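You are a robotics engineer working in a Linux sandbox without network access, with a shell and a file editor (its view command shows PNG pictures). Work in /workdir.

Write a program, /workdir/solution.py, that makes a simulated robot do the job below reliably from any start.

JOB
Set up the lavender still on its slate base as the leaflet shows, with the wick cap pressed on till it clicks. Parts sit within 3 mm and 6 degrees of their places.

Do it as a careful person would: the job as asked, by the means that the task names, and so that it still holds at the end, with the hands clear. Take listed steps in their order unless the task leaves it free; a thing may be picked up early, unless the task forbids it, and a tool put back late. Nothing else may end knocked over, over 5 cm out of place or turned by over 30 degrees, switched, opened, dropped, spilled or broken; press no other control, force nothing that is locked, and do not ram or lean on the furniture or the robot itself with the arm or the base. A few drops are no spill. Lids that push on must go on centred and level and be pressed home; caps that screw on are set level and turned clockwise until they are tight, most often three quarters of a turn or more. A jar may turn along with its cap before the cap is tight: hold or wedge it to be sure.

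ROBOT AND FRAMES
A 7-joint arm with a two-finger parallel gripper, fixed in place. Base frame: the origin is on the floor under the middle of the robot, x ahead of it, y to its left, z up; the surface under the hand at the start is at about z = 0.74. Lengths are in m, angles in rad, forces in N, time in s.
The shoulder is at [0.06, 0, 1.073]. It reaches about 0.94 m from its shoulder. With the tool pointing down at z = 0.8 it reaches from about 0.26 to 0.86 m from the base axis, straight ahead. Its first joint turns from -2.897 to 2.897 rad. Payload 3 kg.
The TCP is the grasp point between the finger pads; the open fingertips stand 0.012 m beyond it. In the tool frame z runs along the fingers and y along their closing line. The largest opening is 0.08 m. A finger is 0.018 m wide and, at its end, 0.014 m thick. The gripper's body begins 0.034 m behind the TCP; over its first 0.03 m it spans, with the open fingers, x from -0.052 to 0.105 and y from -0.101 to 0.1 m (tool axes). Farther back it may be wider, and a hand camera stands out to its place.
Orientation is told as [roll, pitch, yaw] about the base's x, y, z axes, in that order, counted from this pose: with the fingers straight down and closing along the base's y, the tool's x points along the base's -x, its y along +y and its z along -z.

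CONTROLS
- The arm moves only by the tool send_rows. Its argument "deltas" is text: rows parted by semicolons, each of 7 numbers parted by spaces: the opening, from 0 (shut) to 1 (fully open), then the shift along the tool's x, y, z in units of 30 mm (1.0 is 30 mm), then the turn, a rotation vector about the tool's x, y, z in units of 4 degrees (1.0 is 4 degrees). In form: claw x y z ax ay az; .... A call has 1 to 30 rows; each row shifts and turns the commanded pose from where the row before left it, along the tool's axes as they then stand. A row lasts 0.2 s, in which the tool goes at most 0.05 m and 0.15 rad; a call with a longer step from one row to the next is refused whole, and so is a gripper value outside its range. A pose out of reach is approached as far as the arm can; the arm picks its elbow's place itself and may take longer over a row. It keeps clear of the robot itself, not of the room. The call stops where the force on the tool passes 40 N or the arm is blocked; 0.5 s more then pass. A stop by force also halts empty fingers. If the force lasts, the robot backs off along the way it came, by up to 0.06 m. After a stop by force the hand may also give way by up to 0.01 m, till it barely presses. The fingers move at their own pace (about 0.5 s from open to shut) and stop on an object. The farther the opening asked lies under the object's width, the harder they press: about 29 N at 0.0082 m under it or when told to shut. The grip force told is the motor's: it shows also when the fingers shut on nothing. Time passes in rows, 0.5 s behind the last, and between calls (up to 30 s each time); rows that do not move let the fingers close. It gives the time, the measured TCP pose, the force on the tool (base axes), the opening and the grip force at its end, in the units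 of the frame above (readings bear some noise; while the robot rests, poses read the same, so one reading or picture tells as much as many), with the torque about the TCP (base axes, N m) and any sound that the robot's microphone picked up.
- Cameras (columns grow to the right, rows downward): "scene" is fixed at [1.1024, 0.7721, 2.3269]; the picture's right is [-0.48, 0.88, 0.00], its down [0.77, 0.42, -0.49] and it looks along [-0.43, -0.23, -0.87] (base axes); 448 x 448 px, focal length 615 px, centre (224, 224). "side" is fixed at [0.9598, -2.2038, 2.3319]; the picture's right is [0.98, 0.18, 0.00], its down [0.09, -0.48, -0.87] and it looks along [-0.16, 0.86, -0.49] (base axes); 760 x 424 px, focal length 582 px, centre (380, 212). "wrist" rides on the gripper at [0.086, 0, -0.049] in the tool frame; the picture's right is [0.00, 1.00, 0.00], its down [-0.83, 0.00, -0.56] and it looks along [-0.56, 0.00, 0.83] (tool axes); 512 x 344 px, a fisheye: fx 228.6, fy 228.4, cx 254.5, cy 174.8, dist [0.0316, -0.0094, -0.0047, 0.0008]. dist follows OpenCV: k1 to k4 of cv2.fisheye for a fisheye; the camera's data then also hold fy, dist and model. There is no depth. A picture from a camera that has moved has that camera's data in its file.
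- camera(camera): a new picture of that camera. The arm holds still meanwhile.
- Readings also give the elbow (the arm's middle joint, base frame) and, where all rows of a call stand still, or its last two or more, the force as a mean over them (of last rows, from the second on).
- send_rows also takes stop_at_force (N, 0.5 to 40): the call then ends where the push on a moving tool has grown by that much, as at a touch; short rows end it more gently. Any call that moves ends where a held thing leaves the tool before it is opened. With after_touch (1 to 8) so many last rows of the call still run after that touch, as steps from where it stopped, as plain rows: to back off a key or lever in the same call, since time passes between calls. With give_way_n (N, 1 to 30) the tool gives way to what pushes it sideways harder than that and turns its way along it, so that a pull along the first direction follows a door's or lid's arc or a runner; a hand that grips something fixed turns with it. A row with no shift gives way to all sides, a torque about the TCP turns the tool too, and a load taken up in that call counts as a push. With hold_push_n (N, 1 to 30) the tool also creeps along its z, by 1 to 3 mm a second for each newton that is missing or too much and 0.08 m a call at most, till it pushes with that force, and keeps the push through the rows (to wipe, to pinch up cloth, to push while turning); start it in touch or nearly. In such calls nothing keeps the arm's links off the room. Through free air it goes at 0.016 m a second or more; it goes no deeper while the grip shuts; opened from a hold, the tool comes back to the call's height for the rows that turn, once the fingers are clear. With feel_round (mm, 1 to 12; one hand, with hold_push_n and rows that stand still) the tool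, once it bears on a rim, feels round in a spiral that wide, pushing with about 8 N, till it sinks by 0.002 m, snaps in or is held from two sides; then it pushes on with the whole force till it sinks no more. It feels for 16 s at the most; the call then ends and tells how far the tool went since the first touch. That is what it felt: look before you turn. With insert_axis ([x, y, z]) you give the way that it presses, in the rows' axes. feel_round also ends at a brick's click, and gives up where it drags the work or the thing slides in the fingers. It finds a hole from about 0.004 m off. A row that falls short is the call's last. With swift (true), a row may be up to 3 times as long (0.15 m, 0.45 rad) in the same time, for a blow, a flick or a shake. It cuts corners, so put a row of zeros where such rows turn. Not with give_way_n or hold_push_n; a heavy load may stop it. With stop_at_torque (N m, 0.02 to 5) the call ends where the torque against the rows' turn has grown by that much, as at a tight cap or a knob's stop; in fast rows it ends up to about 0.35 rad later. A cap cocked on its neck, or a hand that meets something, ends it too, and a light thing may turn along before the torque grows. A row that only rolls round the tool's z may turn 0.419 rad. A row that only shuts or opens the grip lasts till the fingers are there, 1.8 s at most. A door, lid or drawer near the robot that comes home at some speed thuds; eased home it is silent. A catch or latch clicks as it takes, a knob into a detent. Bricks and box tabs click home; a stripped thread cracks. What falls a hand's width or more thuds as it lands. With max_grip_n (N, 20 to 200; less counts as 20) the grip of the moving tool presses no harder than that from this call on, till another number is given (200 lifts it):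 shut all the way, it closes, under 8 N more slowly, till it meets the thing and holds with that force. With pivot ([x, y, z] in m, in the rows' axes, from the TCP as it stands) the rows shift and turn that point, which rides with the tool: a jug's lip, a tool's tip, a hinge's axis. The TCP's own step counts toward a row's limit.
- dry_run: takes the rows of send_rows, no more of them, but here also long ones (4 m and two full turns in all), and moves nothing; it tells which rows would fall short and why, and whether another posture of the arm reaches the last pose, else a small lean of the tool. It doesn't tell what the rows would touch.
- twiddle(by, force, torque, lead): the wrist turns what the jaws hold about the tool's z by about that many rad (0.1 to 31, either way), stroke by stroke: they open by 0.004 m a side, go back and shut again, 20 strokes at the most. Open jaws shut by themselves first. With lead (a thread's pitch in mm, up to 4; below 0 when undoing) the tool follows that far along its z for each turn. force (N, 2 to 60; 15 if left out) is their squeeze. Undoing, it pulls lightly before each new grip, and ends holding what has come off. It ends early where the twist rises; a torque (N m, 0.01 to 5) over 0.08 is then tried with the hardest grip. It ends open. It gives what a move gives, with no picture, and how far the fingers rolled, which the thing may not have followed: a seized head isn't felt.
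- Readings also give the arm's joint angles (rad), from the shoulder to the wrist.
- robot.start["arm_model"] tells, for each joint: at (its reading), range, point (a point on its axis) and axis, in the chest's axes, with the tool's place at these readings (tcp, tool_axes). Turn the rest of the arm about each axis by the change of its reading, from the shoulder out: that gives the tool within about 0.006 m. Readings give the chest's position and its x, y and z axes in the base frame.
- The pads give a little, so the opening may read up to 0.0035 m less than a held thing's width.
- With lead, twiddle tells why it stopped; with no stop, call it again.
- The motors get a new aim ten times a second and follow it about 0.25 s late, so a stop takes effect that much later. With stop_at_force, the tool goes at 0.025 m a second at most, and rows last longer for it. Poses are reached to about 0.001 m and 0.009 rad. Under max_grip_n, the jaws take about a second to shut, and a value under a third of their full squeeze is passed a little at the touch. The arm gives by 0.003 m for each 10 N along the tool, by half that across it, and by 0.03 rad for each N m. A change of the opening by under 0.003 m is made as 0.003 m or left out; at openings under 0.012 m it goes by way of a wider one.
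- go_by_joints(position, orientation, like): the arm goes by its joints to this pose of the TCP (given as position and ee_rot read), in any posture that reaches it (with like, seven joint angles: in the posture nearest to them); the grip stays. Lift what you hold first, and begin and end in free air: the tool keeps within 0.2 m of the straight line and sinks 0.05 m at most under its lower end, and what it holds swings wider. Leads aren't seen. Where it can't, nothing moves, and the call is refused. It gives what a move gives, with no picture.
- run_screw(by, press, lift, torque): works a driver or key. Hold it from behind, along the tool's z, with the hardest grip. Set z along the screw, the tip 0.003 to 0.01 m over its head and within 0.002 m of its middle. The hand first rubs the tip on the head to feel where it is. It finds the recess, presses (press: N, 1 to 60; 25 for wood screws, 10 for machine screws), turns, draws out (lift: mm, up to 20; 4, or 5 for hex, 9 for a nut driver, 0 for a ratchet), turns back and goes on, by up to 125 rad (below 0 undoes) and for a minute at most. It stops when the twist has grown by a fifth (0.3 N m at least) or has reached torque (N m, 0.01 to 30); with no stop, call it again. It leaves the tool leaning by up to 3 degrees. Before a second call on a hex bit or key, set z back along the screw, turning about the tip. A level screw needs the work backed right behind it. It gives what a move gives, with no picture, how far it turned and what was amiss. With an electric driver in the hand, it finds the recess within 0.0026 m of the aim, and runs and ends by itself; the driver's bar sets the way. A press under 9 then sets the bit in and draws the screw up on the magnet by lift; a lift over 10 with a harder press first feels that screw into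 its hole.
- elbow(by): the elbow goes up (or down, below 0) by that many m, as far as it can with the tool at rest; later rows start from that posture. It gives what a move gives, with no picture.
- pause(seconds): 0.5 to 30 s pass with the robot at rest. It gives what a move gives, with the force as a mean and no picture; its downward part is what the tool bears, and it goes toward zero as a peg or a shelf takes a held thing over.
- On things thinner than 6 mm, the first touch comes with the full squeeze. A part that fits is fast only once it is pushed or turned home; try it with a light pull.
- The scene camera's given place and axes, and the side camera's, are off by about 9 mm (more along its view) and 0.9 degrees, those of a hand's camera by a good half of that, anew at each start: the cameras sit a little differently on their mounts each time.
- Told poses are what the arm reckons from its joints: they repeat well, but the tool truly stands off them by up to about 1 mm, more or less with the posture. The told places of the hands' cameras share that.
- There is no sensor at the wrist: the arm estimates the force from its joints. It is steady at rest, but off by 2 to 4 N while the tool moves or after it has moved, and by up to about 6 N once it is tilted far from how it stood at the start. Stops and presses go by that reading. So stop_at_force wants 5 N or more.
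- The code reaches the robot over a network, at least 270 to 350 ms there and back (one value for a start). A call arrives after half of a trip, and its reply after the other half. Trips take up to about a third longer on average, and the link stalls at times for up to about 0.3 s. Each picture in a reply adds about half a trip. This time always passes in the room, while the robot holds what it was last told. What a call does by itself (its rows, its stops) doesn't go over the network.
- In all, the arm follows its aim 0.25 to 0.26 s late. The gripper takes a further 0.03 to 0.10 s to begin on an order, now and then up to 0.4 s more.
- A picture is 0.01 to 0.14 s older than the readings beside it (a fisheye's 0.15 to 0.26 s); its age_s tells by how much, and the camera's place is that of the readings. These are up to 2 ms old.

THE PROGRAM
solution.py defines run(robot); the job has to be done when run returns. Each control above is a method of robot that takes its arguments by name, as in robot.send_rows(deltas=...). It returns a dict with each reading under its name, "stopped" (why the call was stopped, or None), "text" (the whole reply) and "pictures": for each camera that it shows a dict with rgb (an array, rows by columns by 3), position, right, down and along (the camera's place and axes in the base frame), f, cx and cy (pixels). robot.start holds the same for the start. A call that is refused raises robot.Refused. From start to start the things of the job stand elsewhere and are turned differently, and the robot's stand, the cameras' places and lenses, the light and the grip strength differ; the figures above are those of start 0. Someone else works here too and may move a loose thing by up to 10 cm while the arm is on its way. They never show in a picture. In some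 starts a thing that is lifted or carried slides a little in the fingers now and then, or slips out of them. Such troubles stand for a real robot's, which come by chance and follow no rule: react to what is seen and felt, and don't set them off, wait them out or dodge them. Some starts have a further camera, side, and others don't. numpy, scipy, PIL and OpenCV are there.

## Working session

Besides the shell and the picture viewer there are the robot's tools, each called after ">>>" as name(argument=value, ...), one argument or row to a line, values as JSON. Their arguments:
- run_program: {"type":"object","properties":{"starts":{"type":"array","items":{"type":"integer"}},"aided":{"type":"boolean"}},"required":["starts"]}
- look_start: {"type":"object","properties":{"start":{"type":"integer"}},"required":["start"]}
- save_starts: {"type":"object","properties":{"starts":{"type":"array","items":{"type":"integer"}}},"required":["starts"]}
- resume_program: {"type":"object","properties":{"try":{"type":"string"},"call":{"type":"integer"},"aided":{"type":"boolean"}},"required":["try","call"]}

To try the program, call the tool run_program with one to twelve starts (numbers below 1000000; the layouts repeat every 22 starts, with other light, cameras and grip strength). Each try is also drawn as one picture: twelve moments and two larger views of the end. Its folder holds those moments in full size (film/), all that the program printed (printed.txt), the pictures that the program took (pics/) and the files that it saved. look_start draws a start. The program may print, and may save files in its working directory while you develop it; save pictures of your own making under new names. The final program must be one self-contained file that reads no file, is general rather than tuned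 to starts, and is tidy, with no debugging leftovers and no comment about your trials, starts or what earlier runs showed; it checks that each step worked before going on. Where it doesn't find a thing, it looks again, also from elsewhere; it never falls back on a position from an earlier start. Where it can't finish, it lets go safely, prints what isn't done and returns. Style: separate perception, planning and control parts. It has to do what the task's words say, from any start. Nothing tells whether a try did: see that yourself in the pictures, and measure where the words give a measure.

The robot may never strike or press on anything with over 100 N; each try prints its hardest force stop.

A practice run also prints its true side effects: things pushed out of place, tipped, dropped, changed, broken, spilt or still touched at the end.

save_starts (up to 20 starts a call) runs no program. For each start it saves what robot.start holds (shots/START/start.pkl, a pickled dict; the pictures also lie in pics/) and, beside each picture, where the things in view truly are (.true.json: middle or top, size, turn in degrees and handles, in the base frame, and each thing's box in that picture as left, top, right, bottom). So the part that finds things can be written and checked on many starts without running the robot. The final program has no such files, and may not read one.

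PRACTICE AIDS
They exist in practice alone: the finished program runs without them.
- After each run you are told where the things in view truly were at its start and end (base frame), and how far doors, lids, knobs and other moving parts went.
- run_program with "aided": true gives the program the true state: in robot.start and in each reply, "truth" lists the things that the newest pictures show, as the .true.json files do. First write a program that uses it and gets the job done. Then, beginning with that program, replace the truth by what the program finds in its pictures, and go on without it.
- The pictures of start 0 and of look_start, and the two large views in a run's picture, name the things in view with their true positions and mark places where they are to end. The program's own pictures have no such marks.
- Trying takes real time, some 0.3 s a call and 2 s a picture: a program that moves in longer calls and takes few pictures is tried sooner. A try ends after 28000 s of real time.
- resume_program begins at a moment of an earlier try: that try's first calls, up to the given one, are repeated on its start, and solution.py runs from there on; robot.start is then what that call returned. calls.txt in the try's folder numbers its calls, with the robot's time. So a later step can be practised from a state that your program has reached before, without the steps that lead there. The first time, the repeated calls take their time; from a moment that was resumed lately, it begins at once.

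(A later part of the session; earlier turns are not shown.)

```bash
cd /workdir/dev; grep -v "^   " ../runs/023_start40/log.txt | sed -n '/\[cartridge\]/,$p' | cut -c1-260 | head -70; cat src/d1_plan.py
```

```text
look [cartridge] body=[407.9, 369.5, 739.9]/[0.0, 0.0, 0.0] was=[407.3, 368.7, 739.9]/[0.0, 0.0, 0.0] quality=0.693 grip=[0.0, 0.0, 25.3]/[0.0, 172.0, 0.0] cost=1.64 to=cartridge
shut [cartridge] held=[3.6, 0.3, 25.2]/[0.5, -172.2, -0.2] shown=0.655
load [cartridge] held=[3.6, 0.0, 25.2]/[0.5, -172.2, -0.2] kept=0.631 merit=0.631 slid=[-0.4, -0.3, -0.1]/[-0.1, 0.1, 0.1] most=0.395
slate [cartridge] slate=[496.1, 581.0, 739.9]/[-0.0, -0.0, -118.9] was=[496.1, 581.5, 739.9]/[-0.0, -0.0, -118.9] shown=0.965
state placed 16 missing [] 
round at call 381
slate [cartridge] slate=[496.0, 581.2, 739.9]/[-0.0, -0.0, -118.9] was=[496.1, 581.5, 739.9]/[-0.0, -0.0, -118.9] shown=0.946
measure [cartridge] off=[-1.8, 0.1, -0.0]/[0.0, -0.0, 180.0] shown=0.773 misfit=0.607
trouble [cartridge] what=the cartridge can't be reached tool=[531.6, 644.8, 1007.1]/[-88.0, 149.1, 6.3]
before placed 16 missing [] 
slate2 [cartridge] slate=[496.3, 581.6, 739.9]/[-0.0, -0.0, -118.9] was=[496.1, 581.5, 739.9]/[-0.0, -0.0, -118.9] most=0.271
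fallen [cartridge] quality=0.639 part=[-1.1, 0.0, 0.0]/[0.0, 0.0, 0.0]
inspect [cartridge] name=coil seated_shown=0.54 free_shown=0.545 off=0.287 part=[0.5, -0.7, -0.1]/[-0.0, 0.0, 1.0]
scene placed 16 missing [] 
state placed 16 missing [] 
round at call 396
slate [cartridge] slate=[496.2, 581.4, 739.9]/[-0.0, -0.0, -118.9] was=[496.1, 581.5, 739.9]/[-0.0, -0.0, -118.9] shown=0.889
measure [cartridge] off=[-1.0, -0.2, 0.0]/[-0.0, 0.0, 0.0] shown=0.565 misfit=0.353
state placed 16 missing [] 
round at call 397
look [head] body=[576.4, 183.9, 739.9]/[0.0, 0.0, 0.0] was=[576.3, 183.3, 739.9]/[0.0, 0.0, 0.0] quality=0.854 grip=[0.0, 0.0, 61.3]/[0.0, 172.0, 0.0] cost=1.23 to=head
shut [head] held=[8.5, -0.7, 61.0]/[0.0, -172.2, -0.6] shown=0.751
load [head] held=[8.5, 0.0, 61.0]/[0.0, -172.2, -0.6] kept=0.737 merit=0.737 slid=[0.3, -0.4, -0.9]/[0.1, -0.1, -0.0] most=0.981
slate [head] slate=[495.9, 581.2, 739.9]/[-0.0, -0.0, -118.9] was=[496.1, 581.5, 739.9]/[-0.0, -0.0, -118.9] shown=0.95
sunk [head] proud=0.0296 miss=[0.7, -0.6, 0.0]
slate [head] slate=[495.9, 581.2, 739.9]/[-0.0, -0.0, -118.9] was=[496.1, 581.5, 739.9]/[-0.0, -0.0, -118.9] shown=0.961
measure [head] off=[-0.5, 1.2, 0.0]/[-0.0, -0.0, -180.0] shown=0.742 misfit=0.446
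state placed 17 missing [] 
round at call 418
state placed 17 missing [] 
round at call 418
look [pipe] body=[312.2, 736.5, 751.9]/[0.0, 0.0, -67.3] was=[312.0, 735.9, 751.9]/[0.0, 0.0, -67.3] quality=0.627 grip=[-5.0, 0.0, 84.4]/[180.0, -0.0, 0.0] cost=0.0989 to=pipe
shut [pipe] held=[5.4, -0.8, 84.5]/[180.0, 0.2, -0.5] shown=0.768
load [pipe] held=[5.4, -0.0, 84.5]/[180.0, 0.2, -0.5] kept=0.721 merit=0.721 slid=[0.2, -0.2, -0.6]/[0.0, 0.2, -0.1] most=0.867
slate [pipe] slate=[496.2, 581.3, 739.9]/[-0.0, -0.0, -118.9] was=[496.1, 581.5, 739.9]/[-0.0, -0.0, -118.9] shown=0.964
sunk [pipe] proud=0.118 miss=[0.2, 0.7, 0.1]
slate [pipe] slate=[496.3, 581.3, 739.9]/[-0.0, -0.0, -118.9] was=[496.1, 581.5, 739.9]/[-0.0, -0.0, -118.9] shown=0.944
measure [pipe] off=[-0.2, 1.1, 0.0]/[-0.0, -0.0, 0.2] shown=0.85 misfit=0.366
state placed 18 missing [] 
round at call 438
slate2 [pipe] slate=[496.1, 581.6, 739.9]/[-0.0, -0.0, -118.9] was=[496.1, 581.5, 739.9]/[-0.0, -0.0, -118.9] most=0.169
inspect [pipe] name=pipe seated_shown=0.78 free_shown=0.802 off=0.348 part=[0.3, 0.9, 0.3]/[-0.0, 0.0, 0.3]
scene placed 18 missing [] 

# ======================================================================================
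# Planning
# ======================================================================================

DOWN = np.diag([-1.0, 1.0, -1.0, 1.0])
LOOK_HEIGHT = 60 * MM
# How deep a holder may be, and how far over the mouth of its seat a load is brought.
SETTING_DEPTH, HEADROOM = 14 * MM, 30 * MM


class Arm:
    """The arm's kinematics, with the elbow kept up. Where the wrist has to be straighter
    than STRAIGHT_WRIST, the arm swings its elbow aside: such poses are a last resort."""

    STRAIGHT_WRIST, LAST_RESORT = 0.22, 10.0

    def __init__(self, start):
        model = start["arm_model"]
        chest = np.array(start["chest position"])
        self.rest, self.limits = np.array(model["at"]), np.array(model["range"])
        self.points, self.axes = np.array(model["point"]) + chest, unit(np.array(model["axis"]))
        self.tool = pose(np.array(model["tcp"]) + chest,
                         Rotation.from_matrix(np.array(model["tool_axes"]).T).as_rotvec())
        self.shoulder = self.points[0] * [1, 1, 0]

    def forward(self, angles):
        """For rows of joint angles: the tool's pose, and each joint's point and axis."""
        frames = np.tile(np.eye(4), (len(angles), 1, 1))
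        points, axes = [], []
        for point, axis, change in zip(self.points, self.axes, (angles - self.rest).T):
            points.append(frames[:, :3, :3] @ point + frames[:, :3, 3])
            axes.append(frames[:, :3, :3] @ axis)
            turn = np.tile(np.eye(4), (len(angles), 1, 1))
            turn[:, :3, :3] = Rotation.from_rotvec(change[:, None] * axis).as_matrix()
            turn[:, :3, 3] = point - turn[:, :3, :3] @ point
            frames = frames @ turn
        return frames @ self.tool, np.stack(points, 1), np.stack(axes, 1)

    def solve(self, tools):
        """For each pose of the tool: how awkward it is (infinite: out of reach), and the
        joint angles."""
        tools = np.array(tools)
        polar = np.array([self.polar(tool) for tool in tools])
        angles = np.tile([0, 0.4, 0, 1.9, 0, 0.9, 0.0], (len(tools), 1))
        angles[:, 0], angles[:, 6] = polar[:, 0], -polar[:, 3]
        for _ in range(20):
            reached, points, axes = self.forward(angles)
            turns = Rotation.from_matrix(tools[:, :3, :3] @ reached[:, :3, :3].swapaxes(1, 2))
            errors = np.c_[tools[:, :3, 3] - reached[:, :3, 3], 0.3 * turns.as_rotvec()]
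            levers = reached[:, None, :3, 3] - points
            rates = np.concatenate([np.cross(axes, levers), 0.3 * axes], 2)
            rates[:, 2] = 0
            steps = np.linalg.solve(rates @ rates.swapaxes(1, 2) + 2e-4 * np.eye(7),
                                    rates @ errors[..., None])[..., 0]
            angles += steps / np.maximum(np.abs(steps).max(1, keepdims=True) / 0.3, 1)
        low, high = self.limits.T + [[0.3], [-0.3]]
        low[3] = 0.62
        feasible = np.all((angles > low) & (angles < high), 1)
        feasible &= np.linalg.norm(errors, axis=1) < MM
        low[5] = self.STRAIGHT_WRIST
        slack = np.minimum(angles - low, high - angles) * [1, 1, 1, 0.8, 1, 1.5, 1]
        awkward = (np.maximum(1 - slack / 0.4, 0) ** 2).sum(1)
        return np.where(feasible, awkward + self.LAST_RESORT * (slack[:, 5] < 0), np.inf), angles

    def polar(self, tool):
        """A pose as azimuth and distance from the shoulder, height, twist of the wrist and
        two angles of lean. Between two poses the wrist can follow these straight."""
        x, y, height = tool[:3, 3] - self.shoulder
        azimuth, yaw = np.arctan2(y, x), yaw_of(tool @ DOWN)
        middle = -self.limits[6].mean()
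        lean = rotvec_of(spin(-yaw) @ tool @ DOWN)
        twist = middle + wrapped(yaw - azimuth - middle)
        return np.array([azimuth, np.hypot(x, y), height, twist, *lean[:2]])

    def tool_at(self, azimuth, distance, height, twist=0.0, roll=0.0, pitch=0.0):
        position = self.shoulder + distance * heading(azimuth) + height * UP
        return upright(position, azimuth + twist) @ pose(rotvec=(roll, pitch, 0)) @ DOWN


@dataclass
class Grip:
    """The tool's pose in a part's frame, the part's width there, and the way (tool axes)
    by which the open hand leaves it."""

    tool: np.ndarray
    width: float
    way: np.ndarray
    cost: float = 0.0

    @property
    def opening(self):
        return self.width + 14 * MM

    def backed_off(self, tool, distance=LOOK_HEIGHT):
        return tool @ pose(distance * self.way)


@dataclass
class Transfer:
    """A body, a grip on it and the frame to bring it to. `turn` is the one of the body's
    symmetries that suits the grip; `step` is None if the body is only set aside."""

    body: Body
    turn: np.ndarray
    grip: Grip
    target: np.ndarray
    cost: float
    step: "Step" = None

    def tool(self, body):
        return body.frame @ self.turn @ self.grip.tool


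class Planner:
    """Finds grips and routes that keep the hand, the arm and the load off the bodies."""

    FAR = 30 * MM

    def __init__(self, arm, level, bodies):
        self.arm, self.level = arm, level
        clouds = [body.cloud() for body in bodies] + [np.zeros((1, 3))]
        self.obstacles = cKDTree(np.concatenate(clouds))
        self.heights = np.zeros((400, 400))
        np.maximum.at(self.heights, self.cells(self.obstacles.data), self.obstacles.data[:, 2])

    @staticmethod
    def cells(points):
        """Where these points lie in the map of heights."""
        cells = (points[..., :2] / (4 * MM) + 100).clip(0, 399).astype(int)
        return cells[..., 0], cells[..., 1]

    def clearance(self, points, within=FAR):
        """The table's top is known more exactly than the bodies, so it may be closer."""
        nearest = self.obstacles.query(points, distance_upper_bound=within)[0].min()
        return min(nearest, points[:, 2].min() - self.level + 1.5 * MM, within)

    def cylinder_clearance(self, first, second, radius):
        middle, axis = (first + second) / 2, unit(second - first)
        half = np.linalg.norm(second - first) / 2
        near = self.obstacles.query_ball_point(middle, np.hypot(half, radius) + self.FAR)
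        points = self.obstacles.data[near] - middle
        beyond = [np.abs(points @ axis) - half,
                  np.linalg.norm(np.cross(points, axis), axis=1) - radius]
        lowest = min(first[2], second[2]) - radius * np.linalg.norm(axis[:2])
        return np.hypot(*np.maximum(beyond, 0)).min(initial=min(self.FAR, lowest - self.level))

    def arm_clearance(self, angles):
        """The forearm and the wrist count as cylinders. They bulge to the left, or to any
        side if the wrist is straight."""
        tool, points, axes = (array[0] for array in self.arm.forward(angles[None]))
        wrist, left = points[5], axes[5]
        waist = wrist - 0.2 * axes[4]
        top, crossing, flange = apply(tool, np.outer((-0.29, -0.21, -0.10), UP))
        cylinders = [(points[3], waist, 62 * MM),
                     (waist + 0.03 * left, wrist + 0.08 * left, 48 * MM),
                     (wrist - 0.046 * left, wrist + 0.125 * left, 54 * MM),
                     (wrist, crossing, 50 * MM), (top, flange, 47 * MM)]
        if angles[5] < Arm.STRAIGHT_WRIST:
            cylinders.append((waist, wrist + 0.054 * axes[4], 135 * MM))
        return min(self.cylinder_clearance(*cylinder) for cylinder in cylinders)

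    def lean_costs(self, frames, grip):
        """A quick first judgement of a grip on a part in these frames, by how the hand leans."""
        up = frames[:, 2] @ grip.tool
        lean, height = np.arccos(np.clip(-up[:, 2], -1, 1)), up[:, 3] - self.level
        palm = height + (up[:, :3] @ PALM.hull.T).min(1)
        tips = height + up[:, :3] @ (12 * MM * UP) - np.abs(up[:, :2]) @ [10 * MM, grip.opening / 2]
        return np.where((lean < 1.4) & (palm > 3.5 * MM) & (tips > 0.9 * MM),
                        3.5 * lean + 2 * np.abs(up[:, 1]), np.inf)

    def tightness(self, tool, angles, tips):
        """What it costs that the fingers, the palm and the arm come near things."""
        cost = 0.0
        for least, ample, weight, clearance in (
                (2.4, 8, 0.7, lambda: self.clearance(apply(tool, tips), 8 * MM)),
                (5, 20, 1.5, lambda: self.clearance(apply(tool, PALM.cloud), 20 * MM)),
                (5, 30, 1.0, lambda: self.arm_clearance(angles))):
            tight = max(ample - clearance() / MM, 0) / (ample - least)
            if tight > 1:
                return np.inf
            cost += weight * tight ** 2
        return cost

    def stances(self, tools, grip, costs, limit):
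        """Adds to these costs what it takes to reach each pose and to stand there. Gives the
        indices and the costs of the best poses under the limit."""
        hopeful = np.flatnonzero(costs < limit)
        palms = PALM.cloud[::12] @ tools[hopeful, :3, :3].swapaxes(1, 2)
        palms += tools[hopeful, None, :3, 3]
        hopeful = hopeful[(palms[..., 2] > self.heights[self.cells(palms)] + 3 * MM).all(1)]
        if not len(hopeful):
            return {}
        awkward, postures = self.arm.solve(tools[hopeful])
        awkward = np.maximum(awkward, self.arm.solve(grip.backed_off(tools[hopeful]))[0])
        costs, found = costs[hopeful] + awkward, {}
        sweep = np.array([0, 20 * MM, 40 * MM])[:, None, None] * grip.way
        tips = (finger_cloud(grip.opening) + sweep).reshape(-1, 3)
        for index in np.argsort(costs):
            if costs[index] >= limit:
                break
            cost = costs[index] + self.tightness(tools[hopeful[index]], postures[index], tips)
            if cost < limit:
                found[hopeful[index]], limit = cost, min(limit, cost + 0.2)
        return found

    def transfer(self, bodies, grips, targets, target_costs=0.0):
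        """The best way to bring one of these bodies to one of these frames, if there is any."""
        turns, targets = bodies[0].shape.symmetries(), np.array(targets)
        sources = np.concatenate([body.frame @ turns for body in bodies])
        rough = [(self.lean_costs(sources, grip) + grip.cost,
                  self.lean_costs(targets, grip) + target_costs, grip) for grip in grips]
        best, least = None, np.inf
        for take_costs, set_costs, grip in sorted(rough, key=lambda at: at[0].min() + at[1].min()):
            if take_costs.min() + set_costs.min() >= least:
                break
            takes, sets = sources @ grip.tool, targets @ grip.tool
            setting = self.stances(sets, grip, set_costs, least - take_costs.min())
            if not setting:
                continue
            taking = self.stances(takes, grip, take_costs, least - min(setting.values()))
            for source, target in itertools.product(taking, setting):
                first, last = self.arm.polar(takes[source])[3], self.arm.polar(sets[target])[3]
                cost = (taking[source] + setting[target]
                        + 0.05 * abs(first - last) + 0.02 * abs(last))
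                if cost < least:
                    body, turn = divmod(source, len(turns))
                    best = Transfer(bodies[body], turns[turn], grip, targets[target], cost)
                    least = cost
        return best

    def free_spots(self, ground, count=8):
        """The roomiest spots within these corners of the table."""
        spots = grid(*[np.arange(-0.2, 1, 0.02)] * 2).reshape(-1, 2)
        spots = spots[Delaunay(0.95 * ground + 0.05 * ground.mean(0)).find_simplex(spots) >= 0]
        rooms = cKDTree(self.obstacles.data[:, :2]).query(spots)[0]
        distances = np.linalg.norm(spots - self.arm.shoulder[:2], axis=1)
        merits = np.minimum(rooms, 0.12) - 2 * (distances - 0.57) ** 2
        chosen = []
        for index in np.argsort(-merits):
            if (rooms[index] > 35 * MM and distances[index] < 0.8
                    and all(np.linalg.norm(spots[index] - at) > 0.08 for at in chosen)):
                chosen.append(spots[index])
        return [np.array([*spot, self.level]) for spot in chosen[:count]]

    def has_space(self, body, margin=12 * MM):
        points = apply(body.frame, body.shape.points[body.shape.sparse])
        return keeps_off(self.obstacles, points, margin)

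    def route(self, start, goal, opening, load=None):
        """Poses from start to goal: up, across and down, as low as is safe, with less lean
        up there if need be. `load` is a body in the tool's frame. None if there is no route."""
        points = [PALM.cloud, finger_cloud(opening)] + ([load.cloud()] if load else [])
        points = np.concatenate(points)
        points = points[thinned(points, 7 * MM)]
        first, last = self.arm.polar(start), self.arm.polar(goal)
        heights = max(first[2], last[2]) + np.arange(0, 0.33, 0.03)
        options = sorted(itertools.product(heights, (0, 0.04, 0.08, 0.14, 0.22)), key=sum)
        for lean_kept, (height, drawn_in) in itertools.product((1, 0.5, 0), [(0, 0), *options]):
            corners = np.array([first, first, last, last])
            corners[1:3, 4:] *= lean_kept
            corners[1:3, 2] = np.maximum(corners[1:3, 2], height)
            corners[1:3, 1] = np.minimum(corners[1:3, 1], corners[:, 1].max() - drawn_in)
            path = self.paced(corners)
            if self.is_clear(path, points):
                return path
        return None

    def paced(self, corners):
        """The poses along these polar corners, a row's step apart, slow at the ends."""
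        scales = np.array([corners[:, 1].max(), 1, 1, 0.36, 0.36, 0.36])
        lengths = np.linalg.norm(np.diff(corners, axis=0) * scales, axis=1) + 1e-9
        reach, marks = np.r_[0, np.cumsum(lengths)], [0.0]
        while marks[-1] < reach[-1]:
            marks.append(marks[-1] + min(36 * MM, 10 * MM + 0.6 * marks[-1],
                                         5 * MM + 0.4 * (reach[-1] - marks[-1])))
        marks = np.array(marks[1:]) * reach[-1] / marks[-1]
        return [self.arm.tool_at(*place) for place in
                np.stack([np.interp(marks, reach, column) for column in corners.T], 1)]

    def is_clear(self, path, points):
        """More room is needed far from the path's ends than at them."""
        needs = [min(25 * MM, 4 * MM + 0.3 * min(gap(tool, path[0]), gap(tool, path[-1])))
                 for tool in path]
        if any(self.clearance(apply(tool, points), need) < need for tool, need in zip(path, needs)):
            return False
        awkward, postures = self.arm.solve(path)
        reachable = awkward < (Arm.LAST_RESORT if awkward[-1] < Arm.LAST_RESORT else np.inf)
        if not (reachable[reachable.argmax() + 2:-2].all() and reachable[-3:].any()):
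            return False
        return all(self.arm_clearance(angles) >= need for angles, need in zip(postures, needs))

    def is_tight(self, tool):
        """Whether the arm comes near anything when the hand goes down from this pose."""
        return self.arm_clearance(self.arm.solve([raised(tool, -LOOK_HEIGHT)])[1][0]) < self.FAR


def keeps_off(tree, points, margin):
    return tree.query(points, distance_upper_bound=margin)[0].min() > margin


def finger_cloud(opening):
    return np.concatenate([finger.cloud() for finger in fingers(np.eye(4), opening)])
```

```bash
cd /workdir/dev; grep -n "trouble" ../runs/023_start44/log.txt | head -3 | cut -c1-200; n=$(grep -n "slipped" ../runs/023_start44/log.txt | head -1 | cut -d: -f1); sed -n "$((n-12)),$((n+14))p" ../runs/023_start44/log.txt | cut -c1-330; grep -v "^   " ../runs/023_start44/log.txt | grep "wick cap" | cut -c1-300; cat ../runs/023_start44/printed.txt
```

```text
161:trouble [wick cap] what=the wick cap may sit badly tool=[389.0, 492.0, 856.7]/[-167.2, -59.1, -8.0]
375:trouble [leg 6] what=a part slipped out of the fingers tool=[308.2, 458.7, 894.2]/[148.9, -100.8, 0.0]
523:trouble [leg 6] what=the leg 6 is missing tool=[277.9, 296.0, 1020.2]/[-165.8, -69.9, -0.2]
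   c250 t527.0 n18  p[0.1285, 0.4789, 0.8647] F[0.4, -0.5, -0.8] w0.0281 g0.0 mean force: [0.33, -0.38, -0.72]
   pic 56 line_up 450MB
look [leg 6] body=[128.2, 478.3, 749.4]/[0.0, 0.0, 0.0] was=[128.6, 478.5, 749.4]/[0.0, 0.0, 0.0] quality=0.841 grip=[0.0, 0.0, 55.0]/[0.0, 180.0, 0.0] cost=0.427 to=leg 6
   c252 t529.2 n1 {'stop_at_force': 8} p[0.1278, 0.4778, 0.8442] F[-0.4, -0.1, 0.9] w0.0281 g0.1 
   c253 t530.8 n1 {'stop_at_force': 8} p[0.1281, 0.4785, 0.8262] F[-0.3, -0.1, 0.4] w0.0281 g0.1 
   c254 t532.3 n1 {'stop_at_force': 8} p[0.1284, 0.4785, 0.813] F[-0.3, 0.1, 0.1] w0.0281 g0.0 
   c255 t533.4 n1 {'stop_at_force': 8} p[0.1284, 0.4785, 0.8037] F[0.0, 0.0, 0.3] w0.0281 g0.0 
   c256 t535.5 n4  p[0.1284, 0.4785, 0.8039] F[-0.1, 0.1, 0.2] w0.0137 g36.8 mean force: [-0.11, 0.06, 0.25]
   pic 57 take 450MB
shut [leg 6] held=[-0.2, 0.4, 54.4]/[-0.8, 179.6, -0.2] shown=0.625
   c258 t538.7 n9  p[0.1282, 0.4779, 0.8637] F[0.0, -0.4, -1.6] w0.0129 g37.1 mean force: [0.04, -0.54, -1.41]
   c259 t541.3 n20  p[0.3082, 0.4587, 0.8942] F[-0.7, 1.2, -0.4] w0.0 g27.3 stopped in row 9: the held thing left the tool; the commanded pose is now the measured one
trouble [leg 6] what=a part slipped out of the fingers tool=[308.2, 458.7, 894.2]/[148.9, -100.8, 0.0]
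before placed 8 missing ['leg 6'] 
   c260 t543.7 n8  p[0.3081, 0.4588, 0.9347] F[-0.7, 0.3, -2.0] w0.0 g27.7 mean force: [-0.77, 0.41, -1.72] | heard: thud
   c261 t545.2 n1  p[0.308, 0.4587, 0.9345] F[-0.7, 0.3, -2.0] w0.0802 g0.1 mean force: [-0.67, 0.36, -1.93] | heard: thud
   c262 t551.9 n29  p[0.308, 0.4592, 0.8999] F[-0.6, -0.4, 1.3] w0.0802 g0.1 mean force: [-0.6, -0.46, 1.36]
   pic 58 views_from 450MB
   c264 t557.3 n20  p[0.2991, 0.4407, 0.8999] F[0.3, -0.4, 0.6] w0.0802 g0.1 mean force: [0.24, -0.4, 0.54]
   pic 59 views_from 450MB
   c266 t563.1 n21  p[0.3082, 0.4586, 0.8995] F[0.1, 0.3, -0.2] w0.0802 g0.0 mean force: [0.09, 0.29, -0.14]
   pic 60 views_from 450MB
   c268 t568.8 n21  p[0.3082, 0.459, 0.9014] F[0.2, -0.3, -0.1] w0.0802 g0.0 mean force: [0.26, -0.36, -0.08]
   pic 61 views_from 450MB
slate2 [leg 6] slate=[446.3, 446.2, 740.4]/[0.0, 0.0, -44.8] was=[446.1, 445.5, 740.4]/[0.0, 0.0, -44.8] most=0.77
inspect [leg 6] name=leg 5 seated_shown=0.842 free_shown=0.851 off=0.135 part=[0.1, -0.4, -0.0]/[0.0, -0.0, 180.0]
inspect [leg 6] name=leg 3 seated_shown=0.776 free_shown=0.849 off=0.163 part=[0.3, 0.4, 0.0]/[0.0, -0.0, 132.0]
look [wick cap] body=[206.3, 575.1, 740.4]/[0.0, 0.0, 0.0] was=[207.8, 575.0, 740.4]/[0.0, 0.0, 0.0] quality=0.532 grip=[0.0, 0.0, 15.5]/[0.0, 180.0, 0.0] cost=0.553 to=wick cap
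shut [wick cap] held=[0.1, -0.1, 15.4]/[0.5, 179.6, 0.2] shown=0.687
load [wick cap] held=[0.1, 0.0, 15.4]/[0.5, 179.6, 0.2] kept=0.766 merit=0.766 slid=[-0.4, 0.1, -0.4]/[0.0, 0.1, -0.0] most=0.415
slate [wick cap] slate=[446.2, 445.5, 740.4]/[0.0, 0.0, -44.8] was=[446.1, 445.5, 740.4]/[0.0, 0.0, -44.8] shown=0.77
sunk [wick cap] proud=6.75 miss=[0.6, 0.1, 6.8]
load [wick cap] held=[0.1, 0.0, 15.4]/[0.5, 179.6, 0.2] kept=0.775 merit=0.775 slid=[-0.3, 0.1, -0.2]/[0.1, -0.0, 0.0] most=0.308
pushed [wick cap] proud=3.85
load [wick cap] held=[0.1, 0.0, 15.4]/[0.5, 179.6, 0.2] kept=0.517 merit=0.611 slid=[-0.8, 0.2, -0.0]/[0.1, -4.2, 0.0] most=1.94
slate [wick cap] slate=[446.3, 445.5, 740.4]/[0.0, 0.0, -44.8] was=[446.1, 445.5, 740.4]/[0.0, 0.0, -44.8] shown=0.731
sunk [wick cap] proud=6.73 miss=[0.1, 0.5, 6.7]
load [wick cap] held=[-1.8, 0.1, 15.3]/[0.4, 175.4, 0.4] kept=0.654 merit=0.654 slid=[0.2, 0.0, 0.3]/[0.1, -0.2, 0.0] most=0.319
pushed [wick cap] proud=6.73
felt [wick cap] proud=1.12 text=mean force: [0.13, -0.78, 7.05] | the tool went since the first touch: [-0.0029, -0.0027, -0.0055] | stopped in row 5: it sank and bears again, or is held from two sides; the commanded pose is now the measured one
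slate [wick cap] slate=[446.1, 445.6, 740.4]/[0.0, 0.0, -44.8] was=[446.1, 445.5, 740.4]/[0.0, 0.0, -44.8] shown=0.958
measure [wick cap] off=[-0.8, -2.3, 0.0]/[0.0, 0.0, -96.0] shown=0.804 misfit=0.802
trouble [wick cap] what=the wick cap may sit badly tool=[389.0, 492.0, 856.7]/[-167.2, -59.1, -8.0]
slate2 [wick cap] slate=[446.5, 445.5, 740.4]/[0.0, 0.0, -44.8] was=[446.1, 445.5, 740.4]/[0.0, 0.0, -44.8] most=0.466
inspect [wick cap] name=wick cap seated_shown=0.656 free_shown=0.803 off=0.712 part=[-0.5, -1.2, 1.7]/[-0.3, 0.6, -96.0]
inspect [wick cap] name=beaker seated_shown=0.767 free_shown=0.776 off=0.425 part=[0.9, -0.9, 0.0]/[0.0, -0.0, 84.0]
pressed [wick cap] clicked=True force=22
inspect [leg 6] name=wick cap seated_shown=0.807 free_shown=0.821 off=0.695 part=[-0.7, -1.2, 1.5]/[0.0, 0.0, -96.0]
inspect [leg 6] name=wick cap seated_shown=0.703 free_shown=0.795 off=0.688 part=[0.2, -1.4, 1.5]/[-0.0, 0.0, -96.0]
inspect [leg 6] name=wick cap seated_shown=0.802 free_shown=0.8 off=0.616 part=[-0.2, -1.2, 1.4]/[-0.0, -0.0, -96.0]
inspect [leg 6] name=wick cap seated_shown=0.777 free_shown=0.78 off=0.659 part=[-0.0, -1.5, 1.3]/[-0.0, 0.0, -96.0]
inspect [leg 6] name=wick cap seated_shown=0.83 free_shown=0.857 off=0.627 part=[-0.5, -1.3, 1.2]/[-0.0, 0.0, -96.0]
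inspect [leg 6] name=wick cap seated_shown=0.855 free_shown=0.87 off=0.617 part=[-0.4, -1.4, 1.2]/[-0.0, 0.0, -96.0]
inspect [leg 6] name=wick cap seated_shown=0.793 free_shown=0.79 off=0.787 part=[-0.9, -1.9, 1.1]/[-0.0, 0.0, -96.1]
inspect [leg 6] name=wick cap seated_shown=0.795 free_shown=0.804 off=0.624 part=[-0.2, -1.5, 1.1]/[-0.0, 0.0, -96.0]
inspect [leg 6] name=wick cap seated_shown=0.821 free_shown=0.836 off=0.448 part=[-0.6, -0.7, 1.0]/[0.0, -0.0, -96.0]
inspect [leg 6] name=wick cap seated_shown=0.853 free_shown=0.877 off=0.462 part=[-0.7, -0.8, 0.9]/[-0.0, 0.0, -96.0]
inspect [leg 6] name=wick cap seated_shown=0.715 free_shown=0.702 off=0.565 part=[-0.5, -1.4, 0.9]/[-0.0, 0.0, -96.0]
inspect [leg 6] name=wick cap seated_shown=0.742 free_shown=0.731 off=0.505 part=[-0.4, -1.2, 0.8]/[-0.0, 0.0, -96.0]
inspect [leg 6] name=wick cap seated_shown=0.815 free_shown=0.82 off=0.501 part=[0.0, -1.3, 0.7]/[-0.0, 0.0, -96.0]
inspect [leg 6] name=wick cap seated_shown=0.771 free_shown=0.79 off=0.554 part=[-0.3, -1.5, 0.7]/[-0.0, 0.0, -96.0]
inspect [leg 6] name=wick cap seated_shown=0.807 free_shown=0.785 off=0.515 part=[-0.5, -1.3, 0.7]/[-0.0, 0.0, -96.0]
inspect [leg 6] name=wick cap seated_shown=0.789 free_shown=0.821 off=0.535 part=[-0.5, -1.4, 0.6]/[-0.0, 0.0, -96.0]
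inspect [leg 6] name=wick cap seated_shown=0.815 free_shown=0.814 off=0.357 part=[-0.1, -0.9, 0.6]/[0.0, -0.0, -96.0]
inspect [leg 6] name=wick cap seated_shown=0.839 free_shown=0.854 off=0.348 part=[0.0, -0.9, 0.6]/[0.0, 0.0, -96.0]
inspect [leg 6] name=wick cap seated_shown=0.769 free_shown=0.773 off=0.532 part=[0.3, -1.5, 0.6]/[-0.0, 0.0, -96.0]
At the wick cap: the wick cap may sit badly.
At the leg 6: a part slipped out of the fingers.
At the leg 6: the leg 6 is missing.
At the leg 6: the leg 6 is missing.
At the leg 6: the leg 6 is missing.
At the leg 6: the leg 6 is missing.
At the leg 6: the leg 6 is missing.
At the leg 6: the leg 6 is missing.
At the leg 6: the leg 6 is missing.
At the leg 6: the leg 6 is missing.
At the leg 6: the leg 6 is missing.
At the leg 6: the leg 6 is missing.
At the leg 6: the leg 6 is missing.
Stopped: the leg 6 has been tried often enough.
Not done: leg 6, flame ring, drop ring, boiler, bucket, column, coil, cartridge, head, pipe.
```

```bash
cd /workdir/dev; for r in 015 018 019 020 023; do for d in ../runs/${r}_start*; do grep -H "slipped" $d/printed.txt | sed 's#../runs/##; s#/printed.txt##'; done; done; ls ../runs | tr '\n' ' '
```

```text
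019_start22:At the boiler: a part slipped out of the fingers.
019_start22:At the beaker: a part slipped out of the fingers.
019_start22:At the beaker: a part slipped out of the fingers.
019_start24:At the bucket: a part slipped out of the fingers.
019_start25:At the head: a part slipped out of the fingers.
019_start27:At the leg 2: a part slipped out of the fingers.
020_start30:At the drop ring: a part slipped out of the fingers.
020_start30:At the coil: a part slipped out of the fingers.
020_start37:At the head: a part slipped out of the fingers.
023_start38:At the beaker: a part slipped out of the fingers.
023_start38:At the bucket: a part slipped out of the fingers.
023_start44:At the leg 6: a part slipped out of the fingers.
002_start1 003_start0 004_start0 005_start0 006_start1 007_start0 007_start1 007_start2 007_start3 007_start4 007_start5 007_start6 007_start7 007_start8 007_start9 008_start0 008_start1 009_start0 010_start10 010_start11 010_start12 010_start13 010_start2 010_start3 010_start4 010_start5 010_start6 010_start7 010_start8 010_start9 011_start0 011_start5 012_start0 012_start10 012_start11 012_start3 012_start5 012_start6 013_start13 013_start14 013_start15 013_start16 013_start17 013_start18 013_start19 013_start2 013_start7 013_start8 013_start9 014_start13 014_start14 014_start15 014_start2 014_start6 014_start7 014_start8 014_start9 015_start0 016_start13 016_start14 016_start15 016_start2 016_start6 016_start7 016_start8 016_start9 017_start13 017_start14 017_start15 017_start2 017_start6 017_start7 017_start8 017_start9 018_start7 019_start22 019_start23 019_start24 019_start25 019_start26 019_start27 019_start28 019_start29 020_start30 020_start31 020_start32 020_start33 020_start34 020_start35 020_start36 020_start37 021_start30 022_start33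 023_start38 023_start39 023_start40 023_start41 023_start44 023_start45 023_start46 023_start47 
```

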